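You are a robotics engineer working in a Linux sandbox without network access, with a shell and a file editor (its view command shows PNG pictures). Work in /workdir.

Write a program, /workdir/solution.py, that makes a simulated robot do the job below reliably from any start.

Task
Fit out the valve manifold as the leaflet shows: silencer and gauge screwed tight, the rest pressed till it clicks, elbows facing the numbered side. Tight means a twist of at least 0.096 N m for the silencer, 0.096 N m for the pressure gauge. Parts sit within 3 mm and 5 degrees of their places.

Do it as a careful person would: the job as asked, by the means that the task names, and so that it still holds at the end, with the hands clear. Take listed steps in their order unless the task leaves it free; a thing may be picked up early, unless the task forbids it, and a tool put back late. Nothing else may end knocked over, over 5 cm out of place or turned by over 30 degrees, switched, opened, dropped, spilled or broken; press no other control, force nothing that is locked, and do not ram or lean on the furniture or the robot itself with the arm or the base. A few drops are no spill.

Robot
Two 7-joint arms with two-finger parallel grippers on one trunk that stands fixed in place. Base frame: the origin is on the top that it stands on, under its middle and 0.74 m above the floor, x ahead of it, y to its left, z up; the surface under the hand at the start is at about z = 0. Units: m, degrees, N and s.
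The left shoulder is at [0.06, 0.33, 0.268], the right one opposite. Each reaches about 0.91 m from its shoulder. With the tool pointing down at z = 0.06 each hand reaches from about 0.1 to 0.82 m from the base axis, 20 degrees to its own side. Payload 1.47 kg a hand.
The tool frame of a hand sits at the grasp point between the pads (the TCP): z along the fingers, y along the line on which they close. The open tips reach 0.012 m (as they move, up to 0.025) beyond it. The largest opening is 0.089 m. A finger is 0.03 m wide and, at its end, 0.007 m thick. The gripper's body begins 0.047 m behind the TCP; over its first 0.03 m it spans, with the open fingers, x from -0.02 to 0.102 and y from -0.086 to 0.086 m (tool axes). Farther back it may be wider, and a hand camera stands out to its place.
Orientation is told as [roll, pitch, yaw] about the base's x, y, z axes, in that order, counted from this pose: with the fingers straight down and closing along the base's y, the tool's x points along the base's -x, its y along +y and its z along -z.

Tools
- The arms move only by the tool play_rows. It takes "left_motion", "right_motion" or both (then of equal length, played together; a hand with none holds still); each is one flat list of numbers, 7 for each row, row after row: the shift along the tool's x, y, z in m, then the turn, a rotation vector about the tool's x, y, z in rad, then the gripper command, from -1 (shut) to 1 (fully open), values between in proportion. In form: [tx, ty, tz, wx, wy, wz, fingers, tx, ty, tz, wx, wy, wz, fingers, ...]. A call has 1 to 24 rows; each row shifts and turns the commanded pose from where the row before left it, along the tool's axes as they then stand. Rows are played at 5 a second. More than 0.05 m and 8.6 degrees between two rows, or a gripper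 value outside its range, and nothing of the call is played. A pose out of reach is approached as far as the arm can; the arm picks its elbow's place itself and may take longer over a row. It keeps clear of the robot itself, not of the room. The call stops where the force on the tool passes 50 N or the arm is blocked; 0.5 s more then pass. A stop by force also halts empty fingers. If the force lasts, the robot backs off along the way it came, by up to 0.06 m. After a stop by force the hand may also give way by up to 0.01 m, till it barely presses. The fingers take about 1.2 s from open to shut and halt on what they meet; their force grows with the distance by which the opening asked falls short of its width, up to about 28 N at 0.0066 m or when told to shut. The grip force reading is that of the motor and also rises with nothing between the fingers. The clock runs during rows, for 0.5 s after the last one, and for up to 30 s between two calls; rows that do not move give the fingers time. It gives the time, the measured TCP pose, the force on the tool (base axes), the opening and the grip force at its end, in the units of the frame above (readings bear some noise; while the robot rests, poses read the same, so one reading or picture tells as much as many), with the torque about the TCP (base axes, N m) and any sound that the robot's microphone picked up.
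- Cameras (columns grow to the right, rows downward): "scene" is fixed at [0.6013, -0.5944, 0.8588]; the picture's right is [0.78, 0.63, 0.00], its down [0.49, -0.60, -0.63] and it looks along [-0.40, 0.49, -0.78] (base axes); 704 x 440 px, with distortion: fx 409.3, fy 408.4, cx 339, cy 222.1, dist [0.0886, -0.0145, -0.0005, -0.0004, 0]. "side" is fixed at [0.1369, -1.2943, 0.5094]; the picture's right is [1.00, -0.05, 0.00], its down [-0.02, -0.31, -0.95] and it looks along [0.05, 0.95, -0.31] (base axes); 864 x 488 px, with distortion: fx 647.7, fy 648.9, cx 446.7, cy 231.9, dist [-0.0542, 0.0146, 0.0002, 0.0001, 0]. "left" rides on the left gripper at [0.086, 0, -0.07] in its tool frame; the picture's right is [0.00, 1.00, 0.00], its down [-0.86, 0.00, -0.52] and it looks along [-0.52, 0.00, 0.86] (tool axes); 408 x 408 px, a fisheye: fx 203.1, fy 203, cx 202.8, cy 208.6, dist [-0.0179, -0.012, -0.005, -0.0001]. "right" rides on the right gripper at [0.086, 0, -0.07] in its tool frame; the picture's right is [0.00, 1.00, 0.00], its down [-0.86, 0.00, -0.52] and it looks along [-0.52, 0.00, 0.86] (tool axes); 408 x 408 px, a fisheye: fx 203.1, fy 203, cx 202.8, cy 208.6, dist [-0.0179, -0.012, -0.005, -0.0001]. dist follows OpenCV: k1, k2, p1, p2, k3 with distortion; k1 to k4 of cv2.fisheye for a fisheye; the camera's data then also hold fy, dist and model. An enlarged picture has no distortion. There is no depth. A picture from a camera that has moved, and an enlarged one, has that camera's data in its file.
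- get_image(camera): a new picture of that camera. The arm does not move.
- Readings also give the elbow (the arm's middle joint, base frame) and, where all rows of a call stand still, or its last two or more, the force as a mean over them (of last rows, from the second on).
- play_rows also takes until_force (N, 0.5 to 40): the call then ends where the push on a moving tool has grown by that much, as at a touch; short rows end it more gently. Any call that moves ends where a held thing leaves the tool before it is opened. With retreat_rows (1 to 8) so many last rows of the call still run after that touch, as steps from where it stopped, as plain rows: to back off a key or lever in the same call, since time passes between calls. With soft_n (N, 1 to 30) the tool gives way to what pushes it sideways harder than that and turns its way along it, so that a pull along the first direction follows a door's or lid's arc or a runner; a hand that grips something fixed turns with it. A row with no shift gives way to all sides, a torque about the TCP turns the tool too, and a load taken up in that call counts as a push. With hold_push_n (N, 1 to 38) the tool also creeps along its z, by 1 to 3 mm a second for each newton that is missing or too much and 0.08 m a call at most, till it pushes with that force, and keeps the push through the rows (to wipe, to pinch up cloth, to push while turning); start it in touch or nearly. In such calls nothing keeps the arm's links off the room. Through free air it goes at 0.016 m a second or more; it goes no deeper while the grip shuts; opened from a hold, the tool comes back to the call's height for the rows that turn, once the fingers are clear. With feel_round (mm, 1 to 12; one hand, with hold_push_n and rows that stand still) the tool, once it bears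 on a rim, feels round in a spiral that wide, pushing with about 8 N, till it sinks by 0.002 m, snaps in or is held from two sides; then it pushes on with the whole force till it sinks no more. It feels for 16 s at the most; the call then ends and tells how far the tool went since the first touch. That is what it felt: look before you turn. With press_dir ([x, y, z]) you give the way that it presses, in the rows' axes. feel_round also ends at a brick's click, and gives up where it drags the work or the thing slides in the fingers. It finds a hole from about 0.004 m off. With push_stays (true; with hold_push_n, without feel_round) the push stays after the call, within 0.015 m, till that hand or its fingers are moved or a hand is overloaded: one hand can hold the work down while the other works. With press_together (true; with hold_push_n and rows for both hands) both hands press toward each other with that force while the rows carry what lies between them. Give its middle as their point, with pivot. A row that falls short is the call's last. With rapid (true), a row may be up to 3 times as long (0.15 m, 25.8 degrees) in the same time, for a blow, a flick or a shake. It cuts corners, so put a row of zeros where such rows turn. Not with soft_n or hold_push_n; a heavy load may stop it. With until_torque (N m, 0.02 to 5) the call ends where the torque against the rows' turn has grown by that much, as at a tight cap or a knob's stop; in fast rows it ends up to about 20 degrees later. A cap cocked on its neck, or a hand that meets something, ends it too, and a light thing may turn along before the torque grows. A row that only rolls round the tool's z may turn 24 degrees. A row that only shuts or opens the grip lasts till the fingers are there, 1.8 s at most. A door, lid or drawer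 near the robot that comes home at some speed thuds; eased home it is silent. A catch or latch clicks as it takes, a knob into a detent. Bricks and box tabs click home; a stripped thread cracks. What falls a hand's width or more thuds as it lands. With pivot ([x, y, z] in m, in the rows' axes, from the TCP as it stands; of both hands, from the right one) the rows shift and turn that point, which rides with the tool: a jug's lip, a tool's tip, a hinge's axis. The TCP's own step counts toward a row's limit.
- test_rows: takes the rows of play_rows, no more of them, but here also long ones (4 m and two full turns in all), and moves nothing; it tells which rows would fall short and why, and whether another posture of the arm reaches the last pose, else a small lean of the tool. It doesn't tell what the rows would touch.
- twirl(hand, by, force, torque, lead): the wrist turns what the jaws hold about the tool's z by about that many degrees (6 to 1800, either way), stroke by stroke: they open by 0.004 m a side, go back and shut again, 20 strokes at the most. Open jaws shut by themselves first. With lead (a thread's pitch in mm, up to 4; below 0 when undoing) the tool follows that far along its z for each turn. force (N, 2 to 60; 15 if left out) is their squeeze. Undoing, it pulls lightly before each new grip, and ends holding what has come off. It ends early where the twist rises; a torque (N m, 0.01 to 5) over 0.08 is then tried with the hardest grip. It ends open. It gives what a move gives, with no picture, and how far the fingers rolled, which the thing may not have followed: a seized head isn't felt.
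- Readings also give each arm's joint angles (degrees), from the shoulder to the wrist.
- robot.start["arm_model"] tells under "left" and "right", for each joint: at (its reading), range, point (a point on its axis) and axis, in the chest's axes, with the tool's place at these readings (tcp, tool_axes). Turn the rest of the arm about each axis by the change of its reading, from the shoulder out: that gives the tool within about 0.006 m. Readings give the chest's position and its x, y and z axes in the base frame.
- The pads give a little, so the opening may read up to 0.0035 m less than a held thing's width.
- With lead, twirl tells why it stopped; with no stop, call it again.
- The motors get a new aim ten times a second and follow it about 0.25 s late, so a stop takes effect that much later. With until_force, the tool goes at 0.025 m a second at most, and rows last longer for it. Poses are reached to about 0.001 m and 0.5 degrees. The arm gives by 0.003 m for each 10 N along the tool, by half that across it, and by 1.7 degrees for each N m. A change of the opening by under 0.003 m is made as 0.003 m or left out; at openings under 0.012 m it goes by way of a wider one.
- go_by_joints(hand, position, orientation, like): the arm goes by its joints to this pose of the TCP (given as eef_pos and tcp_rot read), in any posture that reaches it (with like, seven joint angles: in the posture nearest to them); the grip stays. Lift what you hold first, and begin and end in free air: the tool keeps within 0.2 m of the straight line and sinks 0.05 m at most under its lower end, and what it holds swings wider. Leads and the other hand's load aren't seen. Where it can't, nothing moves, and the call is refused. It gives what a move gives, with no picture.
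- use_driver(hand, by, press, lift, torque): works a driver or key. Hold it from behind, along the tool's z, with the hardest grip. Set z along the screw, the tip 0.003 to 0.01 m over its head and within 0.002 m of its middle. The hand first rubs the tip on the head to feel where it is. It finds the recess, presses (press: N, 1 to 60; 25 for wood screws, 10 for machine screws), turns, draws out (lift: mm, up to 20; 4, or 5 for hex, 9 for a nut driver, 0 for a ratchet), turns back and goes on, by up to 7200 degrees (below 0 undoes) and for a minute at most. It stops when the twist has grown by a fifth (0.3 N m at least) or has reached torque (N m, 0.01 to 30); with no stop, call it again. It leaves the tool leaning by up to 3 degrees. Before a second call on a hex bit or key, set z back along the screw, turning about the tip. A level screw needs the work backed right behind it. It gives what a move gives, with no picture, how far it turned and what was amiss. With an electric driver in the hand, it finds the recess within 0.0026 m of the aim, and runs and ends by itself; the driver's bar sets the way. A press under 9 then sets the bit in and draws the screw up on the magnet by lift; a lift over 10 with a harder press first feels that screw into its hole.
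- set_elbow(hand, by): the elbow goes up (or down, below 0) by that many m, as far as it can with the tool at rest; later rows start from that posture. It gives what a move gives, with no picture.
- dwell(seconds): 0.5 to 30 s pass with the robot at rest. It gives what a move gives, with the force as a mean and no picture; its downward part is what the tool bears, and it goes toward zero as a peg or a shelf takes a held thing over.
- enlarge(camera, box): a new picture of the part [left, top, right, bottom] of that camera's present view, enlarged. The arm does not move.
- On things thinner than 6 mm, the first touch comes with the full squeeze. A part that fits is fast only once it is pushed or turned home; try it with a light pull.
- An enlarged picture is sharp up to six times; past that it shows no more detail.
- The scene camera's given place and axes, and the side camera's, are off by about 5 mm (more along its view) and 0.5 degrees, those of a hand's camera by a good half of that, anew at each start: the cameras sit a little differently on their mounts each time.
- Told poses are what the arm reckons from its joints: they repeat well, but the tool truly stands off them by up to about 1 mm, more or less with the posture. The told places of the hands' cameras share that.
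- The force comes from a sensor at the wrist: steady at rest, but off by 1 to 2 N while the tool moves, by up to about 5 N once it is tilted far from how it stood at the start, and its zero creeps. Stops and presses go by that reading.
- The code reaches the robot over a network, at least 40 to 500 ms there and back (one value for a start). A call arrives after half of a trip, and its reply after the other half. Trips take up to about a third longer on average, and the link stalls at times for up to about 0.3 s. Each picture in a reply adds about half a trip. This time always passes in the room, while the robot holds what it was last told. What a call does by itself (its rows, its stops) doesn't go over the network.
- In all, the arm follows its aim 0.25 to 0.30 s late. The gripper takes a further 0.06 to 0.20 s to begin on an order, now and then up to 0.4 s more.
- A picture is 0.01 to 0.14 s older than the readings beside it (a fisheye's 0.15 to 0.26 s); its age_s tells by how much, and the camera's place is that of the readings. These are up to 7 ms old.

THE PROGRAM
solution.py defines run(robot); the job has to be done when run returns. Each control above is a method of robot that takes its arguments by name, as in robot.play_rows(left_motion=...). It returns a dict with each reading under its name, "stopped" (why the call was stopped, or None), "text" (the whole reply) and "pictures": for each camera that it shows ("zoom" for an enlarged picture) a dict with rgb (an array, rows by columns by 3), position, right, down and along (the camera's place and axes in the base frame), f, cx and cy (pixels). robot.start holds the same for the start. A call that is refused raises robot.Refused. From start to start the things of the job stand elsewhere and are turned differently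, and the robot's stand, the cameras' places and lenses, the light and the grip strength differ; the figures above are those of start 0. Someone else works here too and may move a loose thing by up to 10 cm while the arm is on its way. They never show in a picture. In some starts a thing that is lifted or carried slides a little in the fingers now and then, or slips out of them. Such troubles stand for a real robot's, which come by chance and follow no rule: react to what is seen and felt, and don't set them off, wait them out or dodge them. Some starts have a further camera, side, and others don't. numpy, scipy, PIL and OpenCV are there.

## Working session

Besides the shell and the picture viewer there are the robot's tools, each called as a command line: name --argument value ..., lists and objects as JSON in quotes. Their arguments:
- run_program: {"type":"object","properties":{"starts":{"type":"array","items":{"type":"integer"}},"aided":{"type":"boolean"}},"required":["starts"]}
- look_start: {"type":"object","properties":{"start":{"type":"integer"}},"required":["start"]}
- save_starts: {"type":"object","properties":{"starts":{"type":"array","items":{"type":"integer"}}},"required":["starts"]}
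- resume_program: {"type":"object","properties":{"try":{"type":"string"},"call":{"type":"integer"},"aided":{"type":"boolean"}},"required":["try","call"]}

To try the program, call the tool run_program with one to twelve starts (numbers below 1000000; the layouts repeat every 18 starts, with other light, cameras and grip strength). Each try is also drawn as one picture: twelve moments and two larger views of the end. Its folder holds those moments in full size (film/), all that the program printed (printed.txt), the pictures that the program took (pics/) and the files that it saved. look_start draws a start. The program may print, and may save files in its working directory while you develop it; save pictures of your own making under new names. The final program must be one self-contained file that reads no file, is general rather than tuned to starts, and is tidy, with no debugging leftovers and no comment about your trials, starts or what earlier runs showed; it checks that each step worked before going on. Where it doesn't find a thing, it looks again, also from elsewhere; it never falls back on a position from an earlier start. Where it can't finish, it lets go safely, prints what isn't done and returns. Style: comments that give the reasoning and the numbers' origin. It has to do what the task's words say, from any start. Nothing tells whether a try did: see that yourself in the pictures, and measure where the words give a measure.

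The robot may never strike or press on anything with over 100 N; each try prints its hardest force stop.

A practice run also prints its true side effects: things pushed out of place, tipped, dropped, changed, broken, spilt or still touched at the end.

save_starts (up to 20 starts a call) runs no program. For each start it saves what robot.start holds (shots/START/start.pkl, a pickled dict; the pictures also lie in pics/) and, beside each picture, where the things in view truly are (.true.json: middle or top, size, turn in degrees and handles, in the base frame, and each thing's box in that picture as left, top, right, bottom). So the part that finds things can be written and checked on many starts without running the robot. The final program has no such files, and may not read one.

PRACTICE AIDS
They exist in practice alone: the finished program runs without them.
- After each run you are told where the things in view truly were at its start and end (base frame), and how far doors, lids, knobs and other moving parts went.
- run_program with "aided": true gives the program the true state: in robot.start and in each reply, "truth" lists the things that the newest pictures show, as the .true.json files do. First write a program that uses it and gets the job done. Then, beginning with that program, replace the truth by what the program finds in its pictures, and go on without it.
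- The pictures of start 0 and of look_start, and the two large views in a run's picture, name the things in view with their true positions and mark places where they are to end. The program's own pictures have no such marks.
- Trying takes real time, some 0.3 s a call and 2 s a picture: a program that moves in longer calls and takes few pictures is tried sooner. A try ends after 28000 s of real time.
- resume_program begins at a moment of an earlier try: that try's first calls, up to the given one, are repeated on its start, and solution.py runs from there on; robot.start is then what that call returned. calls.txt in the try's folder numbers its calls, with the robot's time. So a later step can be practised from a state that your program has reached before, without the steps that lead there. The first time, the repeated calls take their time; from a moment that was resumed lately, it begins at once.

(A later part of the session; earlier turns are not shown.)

```bash
cd /workdir/dev; ls; wc -l p*.py; cat p9_job.py
```

```text
RESUME
ax.py
base.py
base2.py
build.sh
cam.py
e1.py
e10.py
e11.py
e12.py
e13.py
e14.py
e15.py
e2.py
e3.py
e4.py
e5.py
e6.py
e7.py
e8.py
e9.py
kin0.py
lib.py
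log.py
mont.py
ortho.py
p0_head.py
p1_shape.py
p2_view.py
p3_eye.py
p4_parts.py
p5_arm.py
p6_world.py
p7_find.py
p8_plan.py
p9_job.py
shapefit.py
sub.py
t_ba.py
t_ba2.py
t_cache.py
t_col.py
t_fin.py
t_fin2.py
t_fin3.py
t_find.py
t_held.py
t_lk.py
t_mc.py
t_np.py
t_np2.py
t_parts.py
t_re.py
t_reach.py
t_sv.py
tx.py
   79 p0_head.py
   34 p1_shape.py
  195 p2_view.py
   35 p3_eye.py
  146 p4_parts.py
  156 p5_arm.py
  166 p6_world.py
  163 p7_find.py
  290 p8_plan.py
  395 p9_job.py
 1659 total
# ---------------------------------------------------------------- the job

class Fitter:
    """Does the leaflet's steps. One arm moves at a time, while the other waits or holds still."""

    def __init__(self, robot):
        self.body = Body(robot)
        self.bench = Bench([arm.shoulder for arm in self.body.arms.values()])
        self.planner = Planner(self.body.arms, self.bench)
        self.load = dict.fromkeys(HANDS)  # the part in each hand, with its pose in the tool's frame
        self.surveys = 0

    # ---- moving

    def check(self, hand, stopped=None):
        """Raise if the last motion was stopped or the fingers have lost their part."""
        load = self.load[hand]
        if load and self.body.width(hand) < self.body.asked[hand] + 2 * MM:
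            self.load[hand] = None
            raise Trouble(f"the {load.kind.name} is no longer in the {hand} hand")
        if stopped:
            raise Trouble(f"the {hand} arm was stopped: {stopped}")

    def move(self, hand, T, within=1.0, step=0.048):
        """Go straight to T, and correct what friction in the joints leaves over (mm)."""
        for _ in range(3):
            if np.linalg.norm(self.body.tool(hand)[:3, 3] - T[:3, 3]) < within * MM \
                    and angle(inv(T) @ self.body.tool(hand)) < within:
                return
            self.check(hand, self.body.line(hand, T, step))
        if np.linalg.norm(self.body.tool(hand)[:3, 3] - T[:3, 3]) > (within + 2) * MM:
            self.planner.barred[hand].append(T)
            raise Trouble(f"the {hand} hand does not get to {T[:3, 3].round(2)}")

    def travel(self, hand, T, within):
        body = self.body
        path = self.planner.route(hand, body.tool(hand), body.joints(hand)[6], T,
                                  max(body.width(hand), body.asked[hand]), self.load[hand])
        self.check(hand, body.follow({hand: path}))
        self.move(hand, T, within)

    def parked(self, hand):
        return np.linalg.norm(self.body.tool(hand)[:3, 3] - PARKED[hand][:3, 3]) < 0.03

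    def park(self, hand, tucked=False):
        """Wait in the elbow-up posture; tucked, with the shoulder's wide housing turned to the back."""
        body = self.body
        if not self.parked(hand):
            body.asked[hand] = WIDEST
            self.travel(hand, PARKED[hand], within=10)
        like = body.arms[hand].joints(PARKED[hand])
        if tucked:  # with the upper arm upright, the first and the third joint turn about one line
            like[[0, 2]] = -170, like[0] + 170
        if abs(body.joints(hand)[0] - like[0]) > 20:
            body.posture(hand, PARKED[hand], like)

    def swing_out(self, hand, T):
        """Go to T and swing the folded elbow aside, away from the trunk, where the wrist has room to twirl."""
        self.go(hand, T)
        self.body.posture(hand, T, self.body.arms[hand].joints(T) + (28, -5, -45, 0, -45, 5, 0))
        self.check(hand)

    def go(self, hand, T, within=3.0):
        """Travel to T, with the other arm out of the way unless it holds a part out."""
        body, other = self.body, OTHER[hand]
        if not self.load[other]:
            near = np.linalg.norm((T[:3, 3] - body.arms[other].shoulder)[:2]) < 0.28
            self.park(other, tucked=near or body.joints(other)[0] < -140)
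        if body.joints(hand)[0] < -140:
            self.park(hand)
        self.travel(hand, T, within)

    # ---- looking

    def survey(self):
        """Look over the whole table, each time from other places, and enter all the loose parts."""
        body, bench = self.body, self.bench
        x, views = (0.29, 0.35, 0.25)[self.surveys % 3], []
        for hand in HANDS:
            body.asked[hand] = WIDEST
            for y in (-0.02, 0.21, 0.44, 0.67):  # the camera rides 0.086 m nearer to the middle
                self.go(hand, pose(PARKED[hand][:3, :3], (x, SIDE[hand] * y, 0.3)), within=10)
                views.append(body.picture(hand))
            if not self.surveys:
                body.eyes[hand].learn_mat([view.data["rgb"] for view in views[-4:]])
                body.eyes[hand].calibrate(body.picture(hand, (95, 140, 311, 356)), body.width(hand))
        self.surveys += 1
        charts = [Chart(view, WIDEST) for view in views]
        if bench.manifold is None:
            bench.manifold = find_manifold(charts)
            if bench.manifold is None:
                raise Trouble("the manifold is not to be seen")
            lay_out(bench, charts)
        bench.loose = []
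        for chart in charts:
            find_parts(chart, bench)

    def look(self, thing, plan):
        """Look at a part from close by, with the hand that is to take it, and enter what is there.

        Returns that hand, and the part as now seen, or None if it shows from none of three sides.
        """
        body, bench = self.body, self.bench
        for turned in (0, 120, -120):
            hand, T = self.planner.lookout(thing, plan, turned)
            body.asked[hand] = WIDEST
            self.go(hand, T)
            chart = Chart(body.close_up(hand, thing.middle + 0.055 * CORNERS @ T[:3, :3].T), WIDEST)
            bench.loose = [other for other in bench.loose if other is not thing and not chart.shows(other)]
            find_parts(chart, bench)
            seen = [other for other in bench.loose if other.kind is thing.kind and chart.shows(other)]
            if seen:
                return hand, min(seen, key=lambda other: np.linalg.norm(other.middle - thing.middle))
        return hand, None

    # ---- handling

    def feel_down(self, hand, T, force=4):
        """Go the last 25 mm to T slowly enough to stop at a touch. Returns how much is left."""
        self.move(hand, T @ shift(z=-0.025), within=0.7)
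        touched = self.body.line(hand, T, step=0.003, until_force=force)
        self.check(hand)
        left = apply(inv(self.body.tool(hand)), T[:3, 3])[2]
        if left > 2 * MM and not touched:
            self.planner.barred[hand].append(T)
        return left

    def close(self, hand, kind, grasp):
        """Squeeze fully: the fingers are asked for 10 mm less than the part's width."""
        self.body.grip(hand, max(grasp.width - 10 * MM, 0))
        self.load[hand] = Thing(kind, inv(grasp.tool))
        self.check(hand)

    def release(self, hand, opening):
        self.load[hand] = None
        self.body.grip(hand, opening)
        self.move(hand, self.body.tool(hand) @ shift(z=-BACK), within=5)

    def reach_for(self, plan):
        hand, thing, T = plan.hand, plan.thing, plan.thing.pose @ plan.grasp.tool
        self.body.asked[hand] = plan.opening
        self.go(hand, T @ shift(z=-BACK))
        if self.feel_down(hand, T) > 2 * MM:
            raise Trouble(f"the fingers met something on their way to the {thing.kind.name}")
        self.bench.loose.remove(thing)

    def pick(self, plan):
        self.close(plan.hand, plan.thing.kind, plan.grasp)
        self.move(plan.hand, self.body.tool(plan.hand) @ shift(z=-BACK), within=5, step=0.02)

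    def shove(self, plan):
        self.body.line(plan.hand, plan.aside.pose @ plan.grasp.tool, step=0.005, until_force=8)
        self.move(plan.hand, self.body.tool(plan.hand) @ shift(z=-BACK), within=5)
        self.bench.enter(plan.aside)

    def put_aside(self, plan):
        hand, T = plan.hand, plan.aside.pose @ plan.grasp.tool
        self.go(hand, moved(T, BACK * Z))
        self.feel_down(hand, T, force=3)
        self.release(hand, plan.opening)
        self.bench.enter(plan.aside)

    def lay_down(self, hand):
        """Leave what a hand holds on the mat, to be picked up afresh."""
        body = self.body
        T = self.planner.laying(hand, self.load[hand], body.width(hand), body.tool(hand)[:3, 3])
        self.go(hand, moved(T, BACK * Z))
        self.feel_down(hand, T, force=3)
        self.release(hand, body.width(hand) + 12 * MM)

    def hand_over(self, giver, taker):
        body, load = self.body, self.load[giver]
        kind, grasp = load.kind, taking(load.kind)
        self.go(giver, self.planner.meeting(giver, load.pose @ grasp.tool), within=1)
        part = body.tool(giver) @ load.pose
        body.asked[taker] = WIDEST
        self.go(taker, part @ grasp.tool @ shift(z=-BACK), within=1)
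        # The giver's pads centre the part along its x; between them it may have slid and swung.
        view = body.close_up(taker, apply(part, kind.middle + 1.6 * (kind.points - kind.middle)))
        pinch = part @ shift(z=max(kind.give[0], 8 * MM))
        seen, share = refit_held(kind.solids, part, pinch, X, view, (0.7, 3, 2, 6, 0.5, 0.5),
                                 [(hand_outline(body.width(giver)), body.tool(giver))])
        _, across, up = apply(inv(pinch) @ seen @ inv(part), pinch[:3, 3]) * (share > 0.4)
        part = part @ shift(0, across, up)
        # Fingers that come 15 mm wide on either side set a swung part straight as they close.
        body.grip(taker, min(grasp.width + 30 * MM, 0.056))
        if self.feel_down(taker, part @ shift(z=max(-up - MM, 0)) @ grasp.tool) > 4 * MM:
            raise Trouble(f"the {taker} hand met something on its way to the {kind.name}")
        self.check(giver)
        self.close(taker, kind, grasp)
        self.load[taker].pose[2, 3] = (inv(body.tool(taker)) @ part)[2, 3]
        self.release(giver, WIDEST)
        self.park(giver)

    # ---- fitting

    def aim(self, hand, place):
        """From one picture of both, where the part's place truly is and how it sits in the fingers."""
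        body, bench, load, tool = self.body, self.bench, self.load[hand], self.body.tool(hand)
        near = apply(place, load.kind.middle * (1, 1, 0)) + 0.04 * CORNERS
        view = body.close_up(hand, np.vstack([near, apply(tool, load.points)]))
        fingers = (hand_solids(body.width(hand))[:6], tool)
        part, share = refit_held(load.kind.solids, tool @ load.pose, tool @ shift(z=0.015), Y, view,
                                 (2, 0.5, 1, 0.5, 1.5, 0.5), [fingers])
        if share < 0.35 or (inv(load.pose) @ inv(tool) @ part)[2, 2] < math.cos(math.radians(7)):
            raise Trouble(f"the {load.kind.name} sits askew in the fingers")
        load.pose = inv(tool) @ part
        manifold, share = refit(MANIFOLD[1:] + PEGS, bench.manifold, place, [view],
                                (2, 2, 0.3, 0.1, 0.1, 0.5), (12, 8, 4, 2),
                                [fingers, (load.kind.solids, part)] + bench.standing()[1:])
        return manifold @ inv(bench.manifold) @ place if share > 0.3 else place

    def push(self, hand, force, **options):
        """Push straight down with that force, which is reached in two seconds and outlasts the call.

        A stretched arm bends sideways under its own push, with up to half that force, unless it is soft.
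        """
        tool = self.body.tool(hand)
        self.body.follow({hand: [tool] * 12}, hold_push_n=force, press_dir=(-tool[2, :3]).tolist(), **options)
        self.check(hand)

    def set_in(self, hand):
        """Bring the held part into its hole or onto its pegs. Returns its pose when home.

        Once in, a fitting stands 1.3 mm short of home, a thread 4 mm and a valve up to 6 mm; on a rim, 8 or more.
        """
        body, load = self.body, self.load[hand]
        kind = load.kind
        grasp = Grasp(inv(load.pose) @ shift(z=tips(body.width(hand))), body.width(hand))
        planned = self.planner.fitting(hand, kind, grasp, self.bench.heights())
        if planned is None:
            raise Trouble(f"the place of the {kind.name} is not free")
        rim = self.bench.fixed.at(apply(planned, kind.skin[kind.skin[:, 2] < MM] * 1.5)).max() - planned[2, 3]
        over = moved(planned, (rim + 0.02) * Z) @ inv(load.pose)
        if kind.thread and body.arms[hand].joints(over)[3] > FOLDED:
            self.swing_out(hand, moved(over, 0.1 * Z))
        self.go(hand, over, within=1)
        for _ in range(3):
            place = self.aim(hand, planned)
            self.move(hand, moved(place, (rim + 0.002) * Z) @ inv(load.pose), within=0.5)
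            for force, options in ((8, {}), (10, {"feel_round": 4})):
                self.push(hand, force, **options)
                if (body.tool(hand) @ load.pose - place)[2, 3] < 6 * MM:
                    return place
            self.move(hand, moved(body.tool(hand), 0.02 * Z))
        raise Trouble(f"the {kind.name} does not go into its place")

    def press_home(self, hand, place):
        """Press harder and harder until the part clicks. Returns whether it did."""
        body, kind = self.body, self.load[hand].kind
        for force in (18, 24, 30):
            if "snap" not in body.heard:
                self.push(hand, force, soft_n=3)
        self.push(hand, 3, soft_n=3)
        if "snap" not in body.heard and not self.stands(hand, kind, place):
            raise Trouble(f"the {kind.name} slid in the fingers and is not in its place")
        self.release(hand, body.width(hand) + 12 * MM)
        above = frame(-Z, body.tool(hand)[:3, 0], apply(place, (kind.take[0], 0, 0.09)))
        for force in (30, 38):  # what slides or tilts in the grip is pressed by the shut fingertips
            if "snap" not in body.heard:
                body.grip(hand, 0)
                self.move(hand, above)
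                body.line(hand, above @ shift(z=BACK), step=0.003, until_force=4)
                self.push(hand, force, soft_n=3)
                self.move(hand, above, within=5)
        return "snap" in body.heard

    def screw_home(self, hand, place):
        """Turn the part in until the twist is half as much again as the 0.096 N m that count as tight.

        Returns whether it got so. The thread has three turns of 1.3 mm.
        """
        body, kind, width = self.body, self.load[hand].kind, self.body.width(hand)
        # The part stands in its hole by itself, while the tool's axis is set on the thread's.
        self.push(hand, 3, soft_n=3)
        body.grip(hand, width + 8 * MM)
        self.load[hand], tool = None, body.tool(hand)
        tool = frame(-Z, tool[:3, 0], (*place[:2, 3], tool[2, 3]))
        self.move(hand, tool, within=0.5)
        rolled, tight, cramped = 0, False, body.arms[hand].joints(tool)[3] > FOLDED
        for _ in range(24):
            if cramped:  # twirling draws the elbow in again, so it is swung out for each third of a turn
                body.call("set_elbow", hand=hand, by=-0.1)
            reply = body.call("twirl", hand=hand, by=120 if cramped else 1260, force=25, torque=0.15, lead=1.3)
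            rolled += reply["fingers rolled"]
            tight = "torque asked for" in str(reply["stopped"])
            if tight and rolled < 360:  # bound within the first turn: it is crossed, so undo it
                body.call("twirl", hand=hand, by=-rolled - 90, force=25, lead=-1.3)
                rolled, tight = 0, False
            elif tight or rolled > 3600:
                break
            elif reply["stopped"]:  # the arm has run out of room
                self.release(hand, width + 12 * MM)
                self.swing_out(hand, moved(tool, 0.12 * Z))
                self.move(hand, moved(tool, 0.02 * Z))
                self.move(hand, tool, within=0.5)
                cramped = True
            elif rolled > 1800:  # it should be home by now; a light pull tells whether the thread has taken
                self.close(hand, kind, Grasp(inv(place) @ body.tool(hand) @ shift(z=tips(width)), width))
                if not body.line(hand, moved(body.tool(hand), 6 * MM * Z), step=0.002, until_force=6):
                    raise Trouble(f"the thread of the {kind.name} has not taken")
                self.load[hand] = None
        self.release(hand, width + 12 * MM)
        return tight

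    def stands(self, hand, kind, place):
        """Whether the picture shows the part upright in its place, no more than 4 mm short of home."""
        body = self.body
        view = body.close_up(hand, apply(place, kind.middle + 1.6 * (kind.points - kind.middle)))
        seen, share = refit(kind.solids, place, place, [view], (0.5, 0.5, 3, 1, 1, 1), (16, 10, 6, 3, 2),
                            [(hand_solids(body.width(hand))[:6], body.tool(hand))] + self.bench.standing()[1:])
        return share > 0.35 and (seen - place)[2, 3] < 4 * MM

    def insert(self, hand):
        kind, self.body.heard = self.load[hand].kind, ""
        place = self.set_in(hand)
        if not (self.screw_home if kind.thread else self.press_home)(hand, place):
            raise Stuck(f"the {kind.name} is in its place but does not {'get tight' if kind.thread else 'click'}")
        self.bench.fitted.append(Thing(kind, place))

    # ---- the steps

    def choose(self, kind):
        """A plan for a part of that kind, made after a close look by the hand that is to act.

        A part that has fallen on the manifold comes first, since it is in the way of the others.
        """
        hand, seen, looked = None, None, []
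        for looks in range(8):
            things = sorted((thing for thing in self.bench.loose if thing.kind is kind),
                            key=lambda thing: (thing is not seen, thing.middle[2] < MANIFOLD_TOP, -thing.score))
            plan = next(filter(None, map(self.planner.plan, things)), None)
            if plan and plan.thing is seen and (plan.hand == hand or looks > 1):
                return plan
            thing = plan.thing if plan else next((thing for thing in things if thing not in looked), None)
            if thing is None:
                break
            hand, seen = self.look(thing, plan)
            if seen is None and thing.score > 0.3:  # a poorer sight may have been a shadow
                raise Trouble(f"the {thing.kind.name} is not where it was")
            looked.append(seen)
        raise Trouble(f"no {kind.name} is found that a hand can take")

    def step(self, kind):
        """One go at a step: it ends with the part fitted, or shifted to where it can be taken."""
        plan = self.choose(kind)
        self.reach_for(plan)
        if not plan.opening:
            return self.shove(plan)
        self.pick(plan)
        if plan.aside:
            return self.put_aside(plan)
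        if plan.fitter != plan.hand:
            self.hand_over(plan.hand, plan.fitter)
        return self.insert(plan.fitter)

    def clear(self):
        """Empty the hands that are at work and take them away, an empty one first."""
        body = self.body
        for hand in sorted(HANDS, key=lambda hand: (self.parked(hand), self.load[hand] is not None)):
            if body.tool(hand)[2, 3] < 0.18:  # it may be round a part, on the bench or in the other hand
                if not self.load[hand]:
                    body.grip(hand, body.width(hand) + 8 * MM)
                self.check(hand, body.line(hand, body.tool(hand) @ shift(z=-BACK)))
            if self.load[hand]:
                self.lay_down(hand)
            self.park(hand)

    def work(self):
        """The steps in their order. After any trouble the hands are cleared and the table is surveyed anew."""
        fitted, goes, surveyed = self.bench.fitted, [0] * len(STEPS), False
        while len(fitted) < len(STEPS) and goes[len(fitted)] < 16:
            kind, _, where = STEPS[len(fitted)]
            goes[len(fitted)] += 1
            try:
                if not surveyed:
                    self.clear()
                    self.survey()
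                    surveyed = True
                self.step(kind)
            except Trouble as trouble:
                print(f"{kind.name} {where}: {trouble}")
                surveyed = False
                if isinstance(trouble, Stuck):
                    break
        try:
            self.clear()
        except Trouble as trouble:
            print(f"The hands are not clear: {trouble}")
        undone = [f"{kind.name} {where}" for kind, _, where in STEPS[len(fitted):]]
        print("Not done: " + ", ".join(undone) if undone else "All parts are fitted.")


def run(robot):
    Fitter(robot).work()
```

```bash
cd /workdir/dev; cat p0_head.py p5_arm.py; cat build.sh log.py
```

```text
"""Fit out the valve manifold as its leaflet shows."""
import functools
import itertools
import math

import cv2
import numpy as np
from scipy.spatial import ConvexHull
from scipy.spatial.distance import cdist
from scipy.spatial.transform import Rotation

MM = 0.001
X, Y, Z = np.eye(3)
HANDS = ("left", "right")
SIDE = {"left": 1, "right": -1}
OTHER = {"left": "right", "right": "left"}


# ---------------------------------------------------------------- poses

def unit(v):
    return np.asarray(v, float) / np.linalg.norm(v)


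def pose(R=None, p=(0, 0, 0)):
    T = np.eye(4)
    T[:3, :3] = np.eye(3) if R is None else R
    T[:3, 3] = p
    return T


def shift(x=0.0, y=0.0, z=0.0):
    return pose(p=(x, y, z))


def turn(axis, degrees):
    return pose(cv2.Rodrigues(unit(axis) * math.radians(degrees))[0])


def twist(v):
    """Pose from a shift (m) and a rotation vector (rad)."""
    return pose(cv2.Rodrigues(np.array(v[3:6], float))[0], v[:3])


def inv(T):
    return pose(T[:3, :3].T, -T[:3, :3].T @ T[:3, 3])


def apply(T, points):
    return np.asarray(points) @ T[:3, :3].T + T[:3, 3]


def rotvec(T):
    return Rotation.from_matrix(T[:3, :3]).as_rotvec()


def angle(T):
    return math.degrees(np.linalg.norm(rotvec(T)))


def frame(z, x, p=(0, 0, 0)):
    """Pose with that z axis and with its x axis as near to x as can be."""
    z = unit(z)
    x = unit(x - z * np.dot(x, z))
    return pose(np.stack([x, np.cross(z, x), z], 1), p)


def moved(T, by):
    """T shifted along the base's axes."""
    return pose(T[:3, :3], T[:3, 3] + by)


DOWN = np.diag([-1.0, 1.0, -1.0])  # the tool's axes at roll = pitch = yaw = 0


def tool_pose(position, rpy):
    return pose(Rotation.from_euler("xyz", rpy, degrees=True).as_matrix() @ DOWN, position)


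# ---------------------------------------------------------------- arms

FOLDED = 172  # the elbow's angle beyond which it is near its stop at 181 degrees


class Trouble(Exception):
    """A step did not go as it should."""


class Stuck(Trouble):
    """A step cannot be done, and trying it again would not help."""


class Arm:
    """One arm's kinematics. Plans keep the third joint at 0, which is the elbow-up posture."""

    def __init__(self, start, hand):
        model = start["arm_model"][hand]
        chest = pose(np.array(start["chest axes"]).T, start["chest position"])
        self.at, self.range = np.array(model["at"]), np.array(model["range"])
        self.points = apply(chest, model["point"])
        self.axes = np.array(model["axis"]) @ chest[:3, :3].T
        self.tool = chest @ pose(Rotation.from_matrix(np.array(model["tool_axes"]).T).as_matrix(), model["tcp"])
        self.shoulder = self.points[0]

    def forward(self, joints):
        """The tool's pose, and a point and the axis of each joint."""
        T, points, axes = np.eye(4), [], []
        for point, axis, change in zip(self.points, self.axes, np.radians(joints - self.at)):
            points.append(apply(T, point))
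            axes.append(T[:3, :3] @ axis)
            R = cv2.Rodrigues(axis * change)[0]
            T = T @ pose(R, point - R @ point)
        return T @ self.tool, np.array(points), np.array(axes)

    def joints(self, T):
        """Joint angles for a tool pose by damped Newton steps, limits aside; None if too far."""
        wrist = apply(T, (0, 0, -0.25)) - self.shoulder
        q = np.array([self.axes[0, 2] * math.degrees(math.atan2(wrist[1], wrist[0])), 0, 0, 120, 0, 60, 0.0])
        now = self.forward(q)
        q[6] = math.degrees(now[2][6] @ rotvec(T @ inv(now[0])))
        free = [0, 1, 3, 4, 5, 6]
        for _ in range(30):
            now, points, axes = self.forward(q)
            error = np.r_[T[:3, 3] - now[:3, 3], 0.3 * rotvec(T @ inv(now))]
            if np.linalg.norm(error) < 2e-4:
                return (q + 180) % 360 - 180 + 360 * (np.arange(7) == 3) * (q > 180)
            J = np.vstack([np.cross(axes, now[:3, 3] - points).T, 0.3 * axes.T])[:, free]
            step = np.degrees(J.T @ np.linalg.solve(J @ J.T + 1e-4 * np.eye(6), error))
            q[free] += step * min(1, 30 / np.abs(step).max())
        return None

    def allows(self, joints, folded):
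        """Whether each joint has some room left, the wrist's roll the most, and the elbow is still bent.

        Where it has to, the arm gets 20 mm nearer to its own foot by swinging its folded elbow aside.
        """
        room = np.minimum(joints - self.range[:, 0], self.range[:, 1] - joints)
        return joints[3] > 35 and bool(np.all(room > (4, 4, 4, -2.5 if folded else 3, 4, 4, 15)))

    def spine(self, joints):
        """Points along the middle of the arm, from its foot to the gripper's body."""
        T, points, _ = self.forward(joints)
        knots = np.vstack([self.shoulder * (1, 1, 0), points[[0, 3, 5, 6]], apply(T, (0, 0, -0.09))])
        return np.concatenate([np.linspace(a, b, 5) for a, b in zip(knots, knots[1:])])


def straight(start, end, step=0.048, swing=8.3):
    """Poses from just after start to end, close enough to be one row each."""
    change = inv(start) @ end
    count = math.ceil(max(np.linalg.norm(change[:3, 3]) / step, angle(change) / swing, 1e-6))
    whole = np.r_[change[:3, 3], rotvec(change)]
    return [start @ twist(whole * k / count) for k in range(1, count + 1)]


def paced(poses):
    """As few of these closely spaced poses, after the first, as keep each step within a row."""
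    path = poses[:1]
    for this, following in zip(poses, poses[1:]):
        if len(straight(path[-1], following)) > 1:
            path += straight(path[-1], this)
    return path[1:] + straight(path[-1], poses[-1])


class Body:
    """The robot's controls in terms of poses, with the latest readings."""

    def __init__(self, robot):
        self.robot, self.state = robot, dict(robot.start)
        self.arms = {hand: Arm(robot.start, hand) for hand in HANDS}
        self.eyes = {hand: Eye(robot.start["pictures"][hand], self.tool(hand)) for hand in HANDS}
        self.asked = {hand: self.width(hand) for hand in HANDS}
        self.heard = ""

    def call(self, control, **arguments):
        try:
            reply = getattr(self.robot, control)(**arguments)
        except self.robot.Refused as refusal:
            raise Trouble(f"{control} was refused: {refusal}")
        self.state.update(reply)
        self.heard += str(reply.get("heard", ""))
        return reply

    def tool(self, hand):
        return tool_pose(self.state[hand + "_eef_pos"], self.state[hand + "_tcp_rot"])

    def width(self, hand):
        return self.state[hand + "_grip_width"]

    def joints(self, hand):
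        return np.array(self.state[hand + "_joint angles"])

    def rows(self, hand, path):
        grip = float(np.clip(2 * self.asked[hand] / WIDEST - 1, -1, 1))
        steps = [inv(a) @ b for a, b in zip([self.tool(hand)] + path, path)]
        return [[*map(float, step[:3, 3]), *map(float, rotvec(step)), grip] for step in steps]

    def follow(self, paths, **options):
        """Play one path for each hand named. Returns why the motion was stopped, or None."""
        count = max(map(len, paths.values()))
        rows = {hand: self.rows(hand, path + path[-1:] * (count - len(path))) for hand, path in paths.items()}
        for first in range(0, count, 24):
            motions = {hand + "_motion": sum(own[first:first + 24], []) for hand, own in rows.items()}
            if self.call("play_rows", **motions, **options)["stopped"]:
                break
        return self.state["stopped"]

    def line(self, hand, T, step=0.048, **options):
        return self.follow({hand: straight(self.tool(hand), T, step)}, **options)

    def posture(self, hand, T, like):
        """Go by the joints to T, in the posture nearest to these angles."""
        rpy = Rotation.from_matrix(T[:3, :3] @ DOWN).as_euler("xyz", degrees=True)
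        self.call("go_by_joints", hand=hand, position=T[:3, 3].tolist(), orientation=rpy.tolist(), like=like.tolist())

    def grip(self, hand, width):
        self.asked[hand] = width
        self.follow({hand: [self.tool(hand)]})

    def picture(self, hand, box=None):
        """The hand camera's whole view, or the part in a box of its pixels, enlarged."""
        if box is None:
            picture = self.call("get_image", camera=hand)["pictures"][hand]
        else:
            picture = self.call("enlarge", camera=hand, box=[int(v) for v in box])["pictures"]["zoom"]
        return View(picture, self.tool(hand), self.eyes[hand])

    def close_up(self, hand, points):
        """An enlarged picture of the points, up to the six times that stay sharp."""
        eye = self.eyes[hand]
        uv = pixels(eye.lens, apply(inv(self.tool(hand) @ eye.mount), points))
        half = np.clip(np.ptp(uv, axis=0).max() / 2, eye.size / 12, eye.size / 3)
        middle = np.clip((uv.min(0) + uv.max(0)) / 2, half, eye.size - 1 - half)
        return self.picture(hand, np.r_[middle - half, middle + half])


#!/bin/bash
# usage: build.sh [extra dev files]
cd /workdir/dev
cat p[0-9]*.py > ../solution.py
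for f in "$@"; do printf '\n\n' >> ../solution.py; cat $f >> ../solution.py; done
python3 -c "import ast;ast.parse(open('/workdir/solution.py').read())" && wc -l ../solution.py
import pickle,time,traceback
np.set_printoptions(suppress=True,linewidth=200)
LOG={'views':[],'marks':[]}; N=[0]; VERBOSE=True
_call=Body.call
def _c(self,control,**a):
    N[0]+=1
    r=_call(self,control,**a); lines=r['text'].split('\n')
    LOG.setdefault('all',[]).append((N[0],control,{k:v for k,v in a.items() if 'motion' not in k},r['text']))
    far=[l for l in lines if 'out of reach' in l and control=='play_rows']
    touch='until_force' in a and r['stopped'] and 'changed by' in r['stopped']
    if 'feel_round' in a: touch=True
    if control=='go_by_joints': LOG.setdefault('texts',[]).append((N[0],r['text']))
    if control in('twirl','set_elbow') or (r['stopped'] and not touch) or r.get('heard') or far:
        LOG.setdefault('texts',[]).append((N[0],r['text']))
        h=a.get('hand') or [h for h in HANDS if h+'_motion' in a][0]
        extra=[l for l in lines if not l.startswith(('t:','left_','right_','chest','stopped in','heard','stops so')) and 'joints allow' not in l]
        _note('[#%d %s]'%(N[0],' '.join(filter(None,[(r['stopped'] or '').split('; the comm')[0].split('hand): ')[-1][:70],str(r.get('heard','')),str(r.get('fingers rolled','')),' '.join(far).split('can: ')[-1][:90]]))))
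    return r
Body.call=_c
_pic=Body.picture
def _p(self,hand,box=None):
    v=_pic(self,hand,box); F=FIT[0]
    who=[f.name for f in traceback.extract_stack() if f.name in('survey','look','hand_over','aim','stands')][-1:]
    LOG['views'].append(dict(n=N[0],h=hand,who=who and who[0],pic=v.data,tool=v.tool,tools={h:self.tool(h) for h in HANDS},w={h:self.width(h) for h in HANDS},
        mount=v.eye.mount,load={h:l and (l.kind.name,l.pose) for h,l in F.load.items()},manifold=F.bench.manifold,fitted=[(t.kind.name,t.pose) for t in F.bench.fitted],
        loose=[(t.kind.name,t.pose,t.down,t.score) for t in F.bench.loose],truth=self.state.get('truth')))
    return v
Body.picture=_p
BUF=[]
def _note(t): BUF.append(t)
def _flush():
    if BUF: LINES.append(' '.join(BUF)); BUF.clear()
def _wrap(name,show):
    f=getattr(Fitter,name)
    def g(self,*a,**k):
        n=N[0]; r=f(self,*a,**k); s=show(self,r,*a,**k)
        if s: _note(s)
        return r
    setattr(Fitter,name,g)
def _mm(v): return ','.join('%.1f'%x for x in np.array(v)*1000)
_wrap('survey',lambda s,r:'#%d SURVEY '%N[0]+' '.join('%s%.1f'%(t.kind.name[:3],t.score) for t in s.bench.loose))
_wrap('look',lambda s,r,t,p:'#%d look %s %s %s'%(N[0],r[0][0],t.kind.name[:3],r[1] and ('%s %.2f'%(_mm(r[1].middle),r[1].score))))
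_wrap('pick',lambda s,r,p:'w%.1f/%.1f%s'%(s.body.width(p.hand)*1000,p.grasp.width*1000,' ASIDE' if p.aside else ''))
_wrap('shove',lambda s,r,p:'SHOVE to %s'%_mm(p.aside.middle))
PL=[None]
def _aim(s,r,h,p): PL[0]=r; return '#%d seat %s'%(N[0],_mm((r-p)[:2,3]))
_wrap('aim',_aim)
def _left(s,h): return '%.1f'%((s.body.tool(h)@s.load[h].pose-PL[0])[2,3]*1000) if s.load[h] else '-'
_wrap('push',lambda s,r,h,f,**k:'%d%s:%s'%(f,'F' if 'feel_round' in k else '',_left(s,h)))
_wrap('stands',lambda s,r,*a:'STANDS %s'%r)
def _ins(s,r,h): _note('ok %s t=%.0f'%(h[0],s.body.state['t'])); _flush()
_wrap('insert',_ins)
_rs=refit_held
def refit_held(solids,T,pinch,axis,*a):
    r=_rs(solids,T,pinch,axis,*a); _note('%s %.2f %s %.0fd'%('pass' if axis is X else 'held',r[1],_mm(apply(inv(T),r[0][:3,3])),angle(inv(T)@r[0]))); return r
LINES=[]; _print=print
SAID=[]
def print(*a):
    _flush(); t='#%d '%N[0]+' '.join(map(str,a)); LINES.append(t); _print(t[:200]); SAID.append(a)
    if SAID[-5:]==[a]*5 and 'no longer' not in t: raise RuntimeError('repeats')
FIT=[None]; FIRST=[]
class _Proxy:
    def __init__(s,robot,start): s._r=robot; s.start=start
    def __getattr__(s,k): return getattr(s._r,k)
def _resumed(robot):
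    import glob
    run,n=open('/workdir/dev/RESUME').read().split(); n=int(n); N[0]=n
    D=pickle.load(open(glob.glob('/workdir/runs/%s*/log.pkl'%run)[-1],'rb')); K={k.name:k for k,_,_ in STEPS}
    F=Fitter(_Proxy(robot,D['start'])); F.body.state.update(robot.start); LOG['start']=D['start']
    for h,e in F.body.eyes.items(): e.mount=D['mounts'][h]; e.mat=D['mats'][h]; F.body.asked[h]=F.body.width(h)
    first=[v for v in D['views'] if v['who']=='survey' and v['pic'].get('model')=='fisheye'][:8]; LOG['views']+=first
    v=([v for v in D['views'] if v['n']>n]+D['views'][-1:])[0]; B=F.bench; B.manifold=v['manifold']; F.surveys=1
    lay_out(B,[Chart(View(w['pic'],w['tool'],F.body.eyes[w['h']]),WIDEST) for w in first])
    B.fitted=[Thing(K[k],T) for k,T in v['fitted']]; B.loose=[Thing(K[k],T,d,s) for k,T,d,s in v['loose']]
    return F
def run(robot):
    LOG['start']=dict(robot.start); t=time.process_time()
    try:
        if FIRST:
            STEPS[:]=[STEPS[i] for i in FIRST]+[s for i,s in enumerate(STEPS) if i not in FIRST]; _st=Fitter.step
            def st(self,kind):
                if len(self.bench.fitted)>=len(FIRST): raise Stuck('enough')
                return _st(self,kind)
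            Fitter.step=st
        FIT[0]=_resumed(robot) if robot.start['t']>1 else Fitter(robot); FIT[0].work()
    except Exception: print(''.join(traceback.format_exc().splitlines(True)[-7:]))
    if FIT[0]: LOG['mounts']={h:e.mount for h,e in FIT[0].body.eyes.items()}; LOG['mats']={h:e.mat for h,e in FIT[0].body.eyes.items()}
    pickle.dump(LOG,open('log.pkl','wb')); print('cpu %.0f'%(time.process_time()-t)); open('trace.txt','w').write('\n'.join(LINES)+'\n')
```

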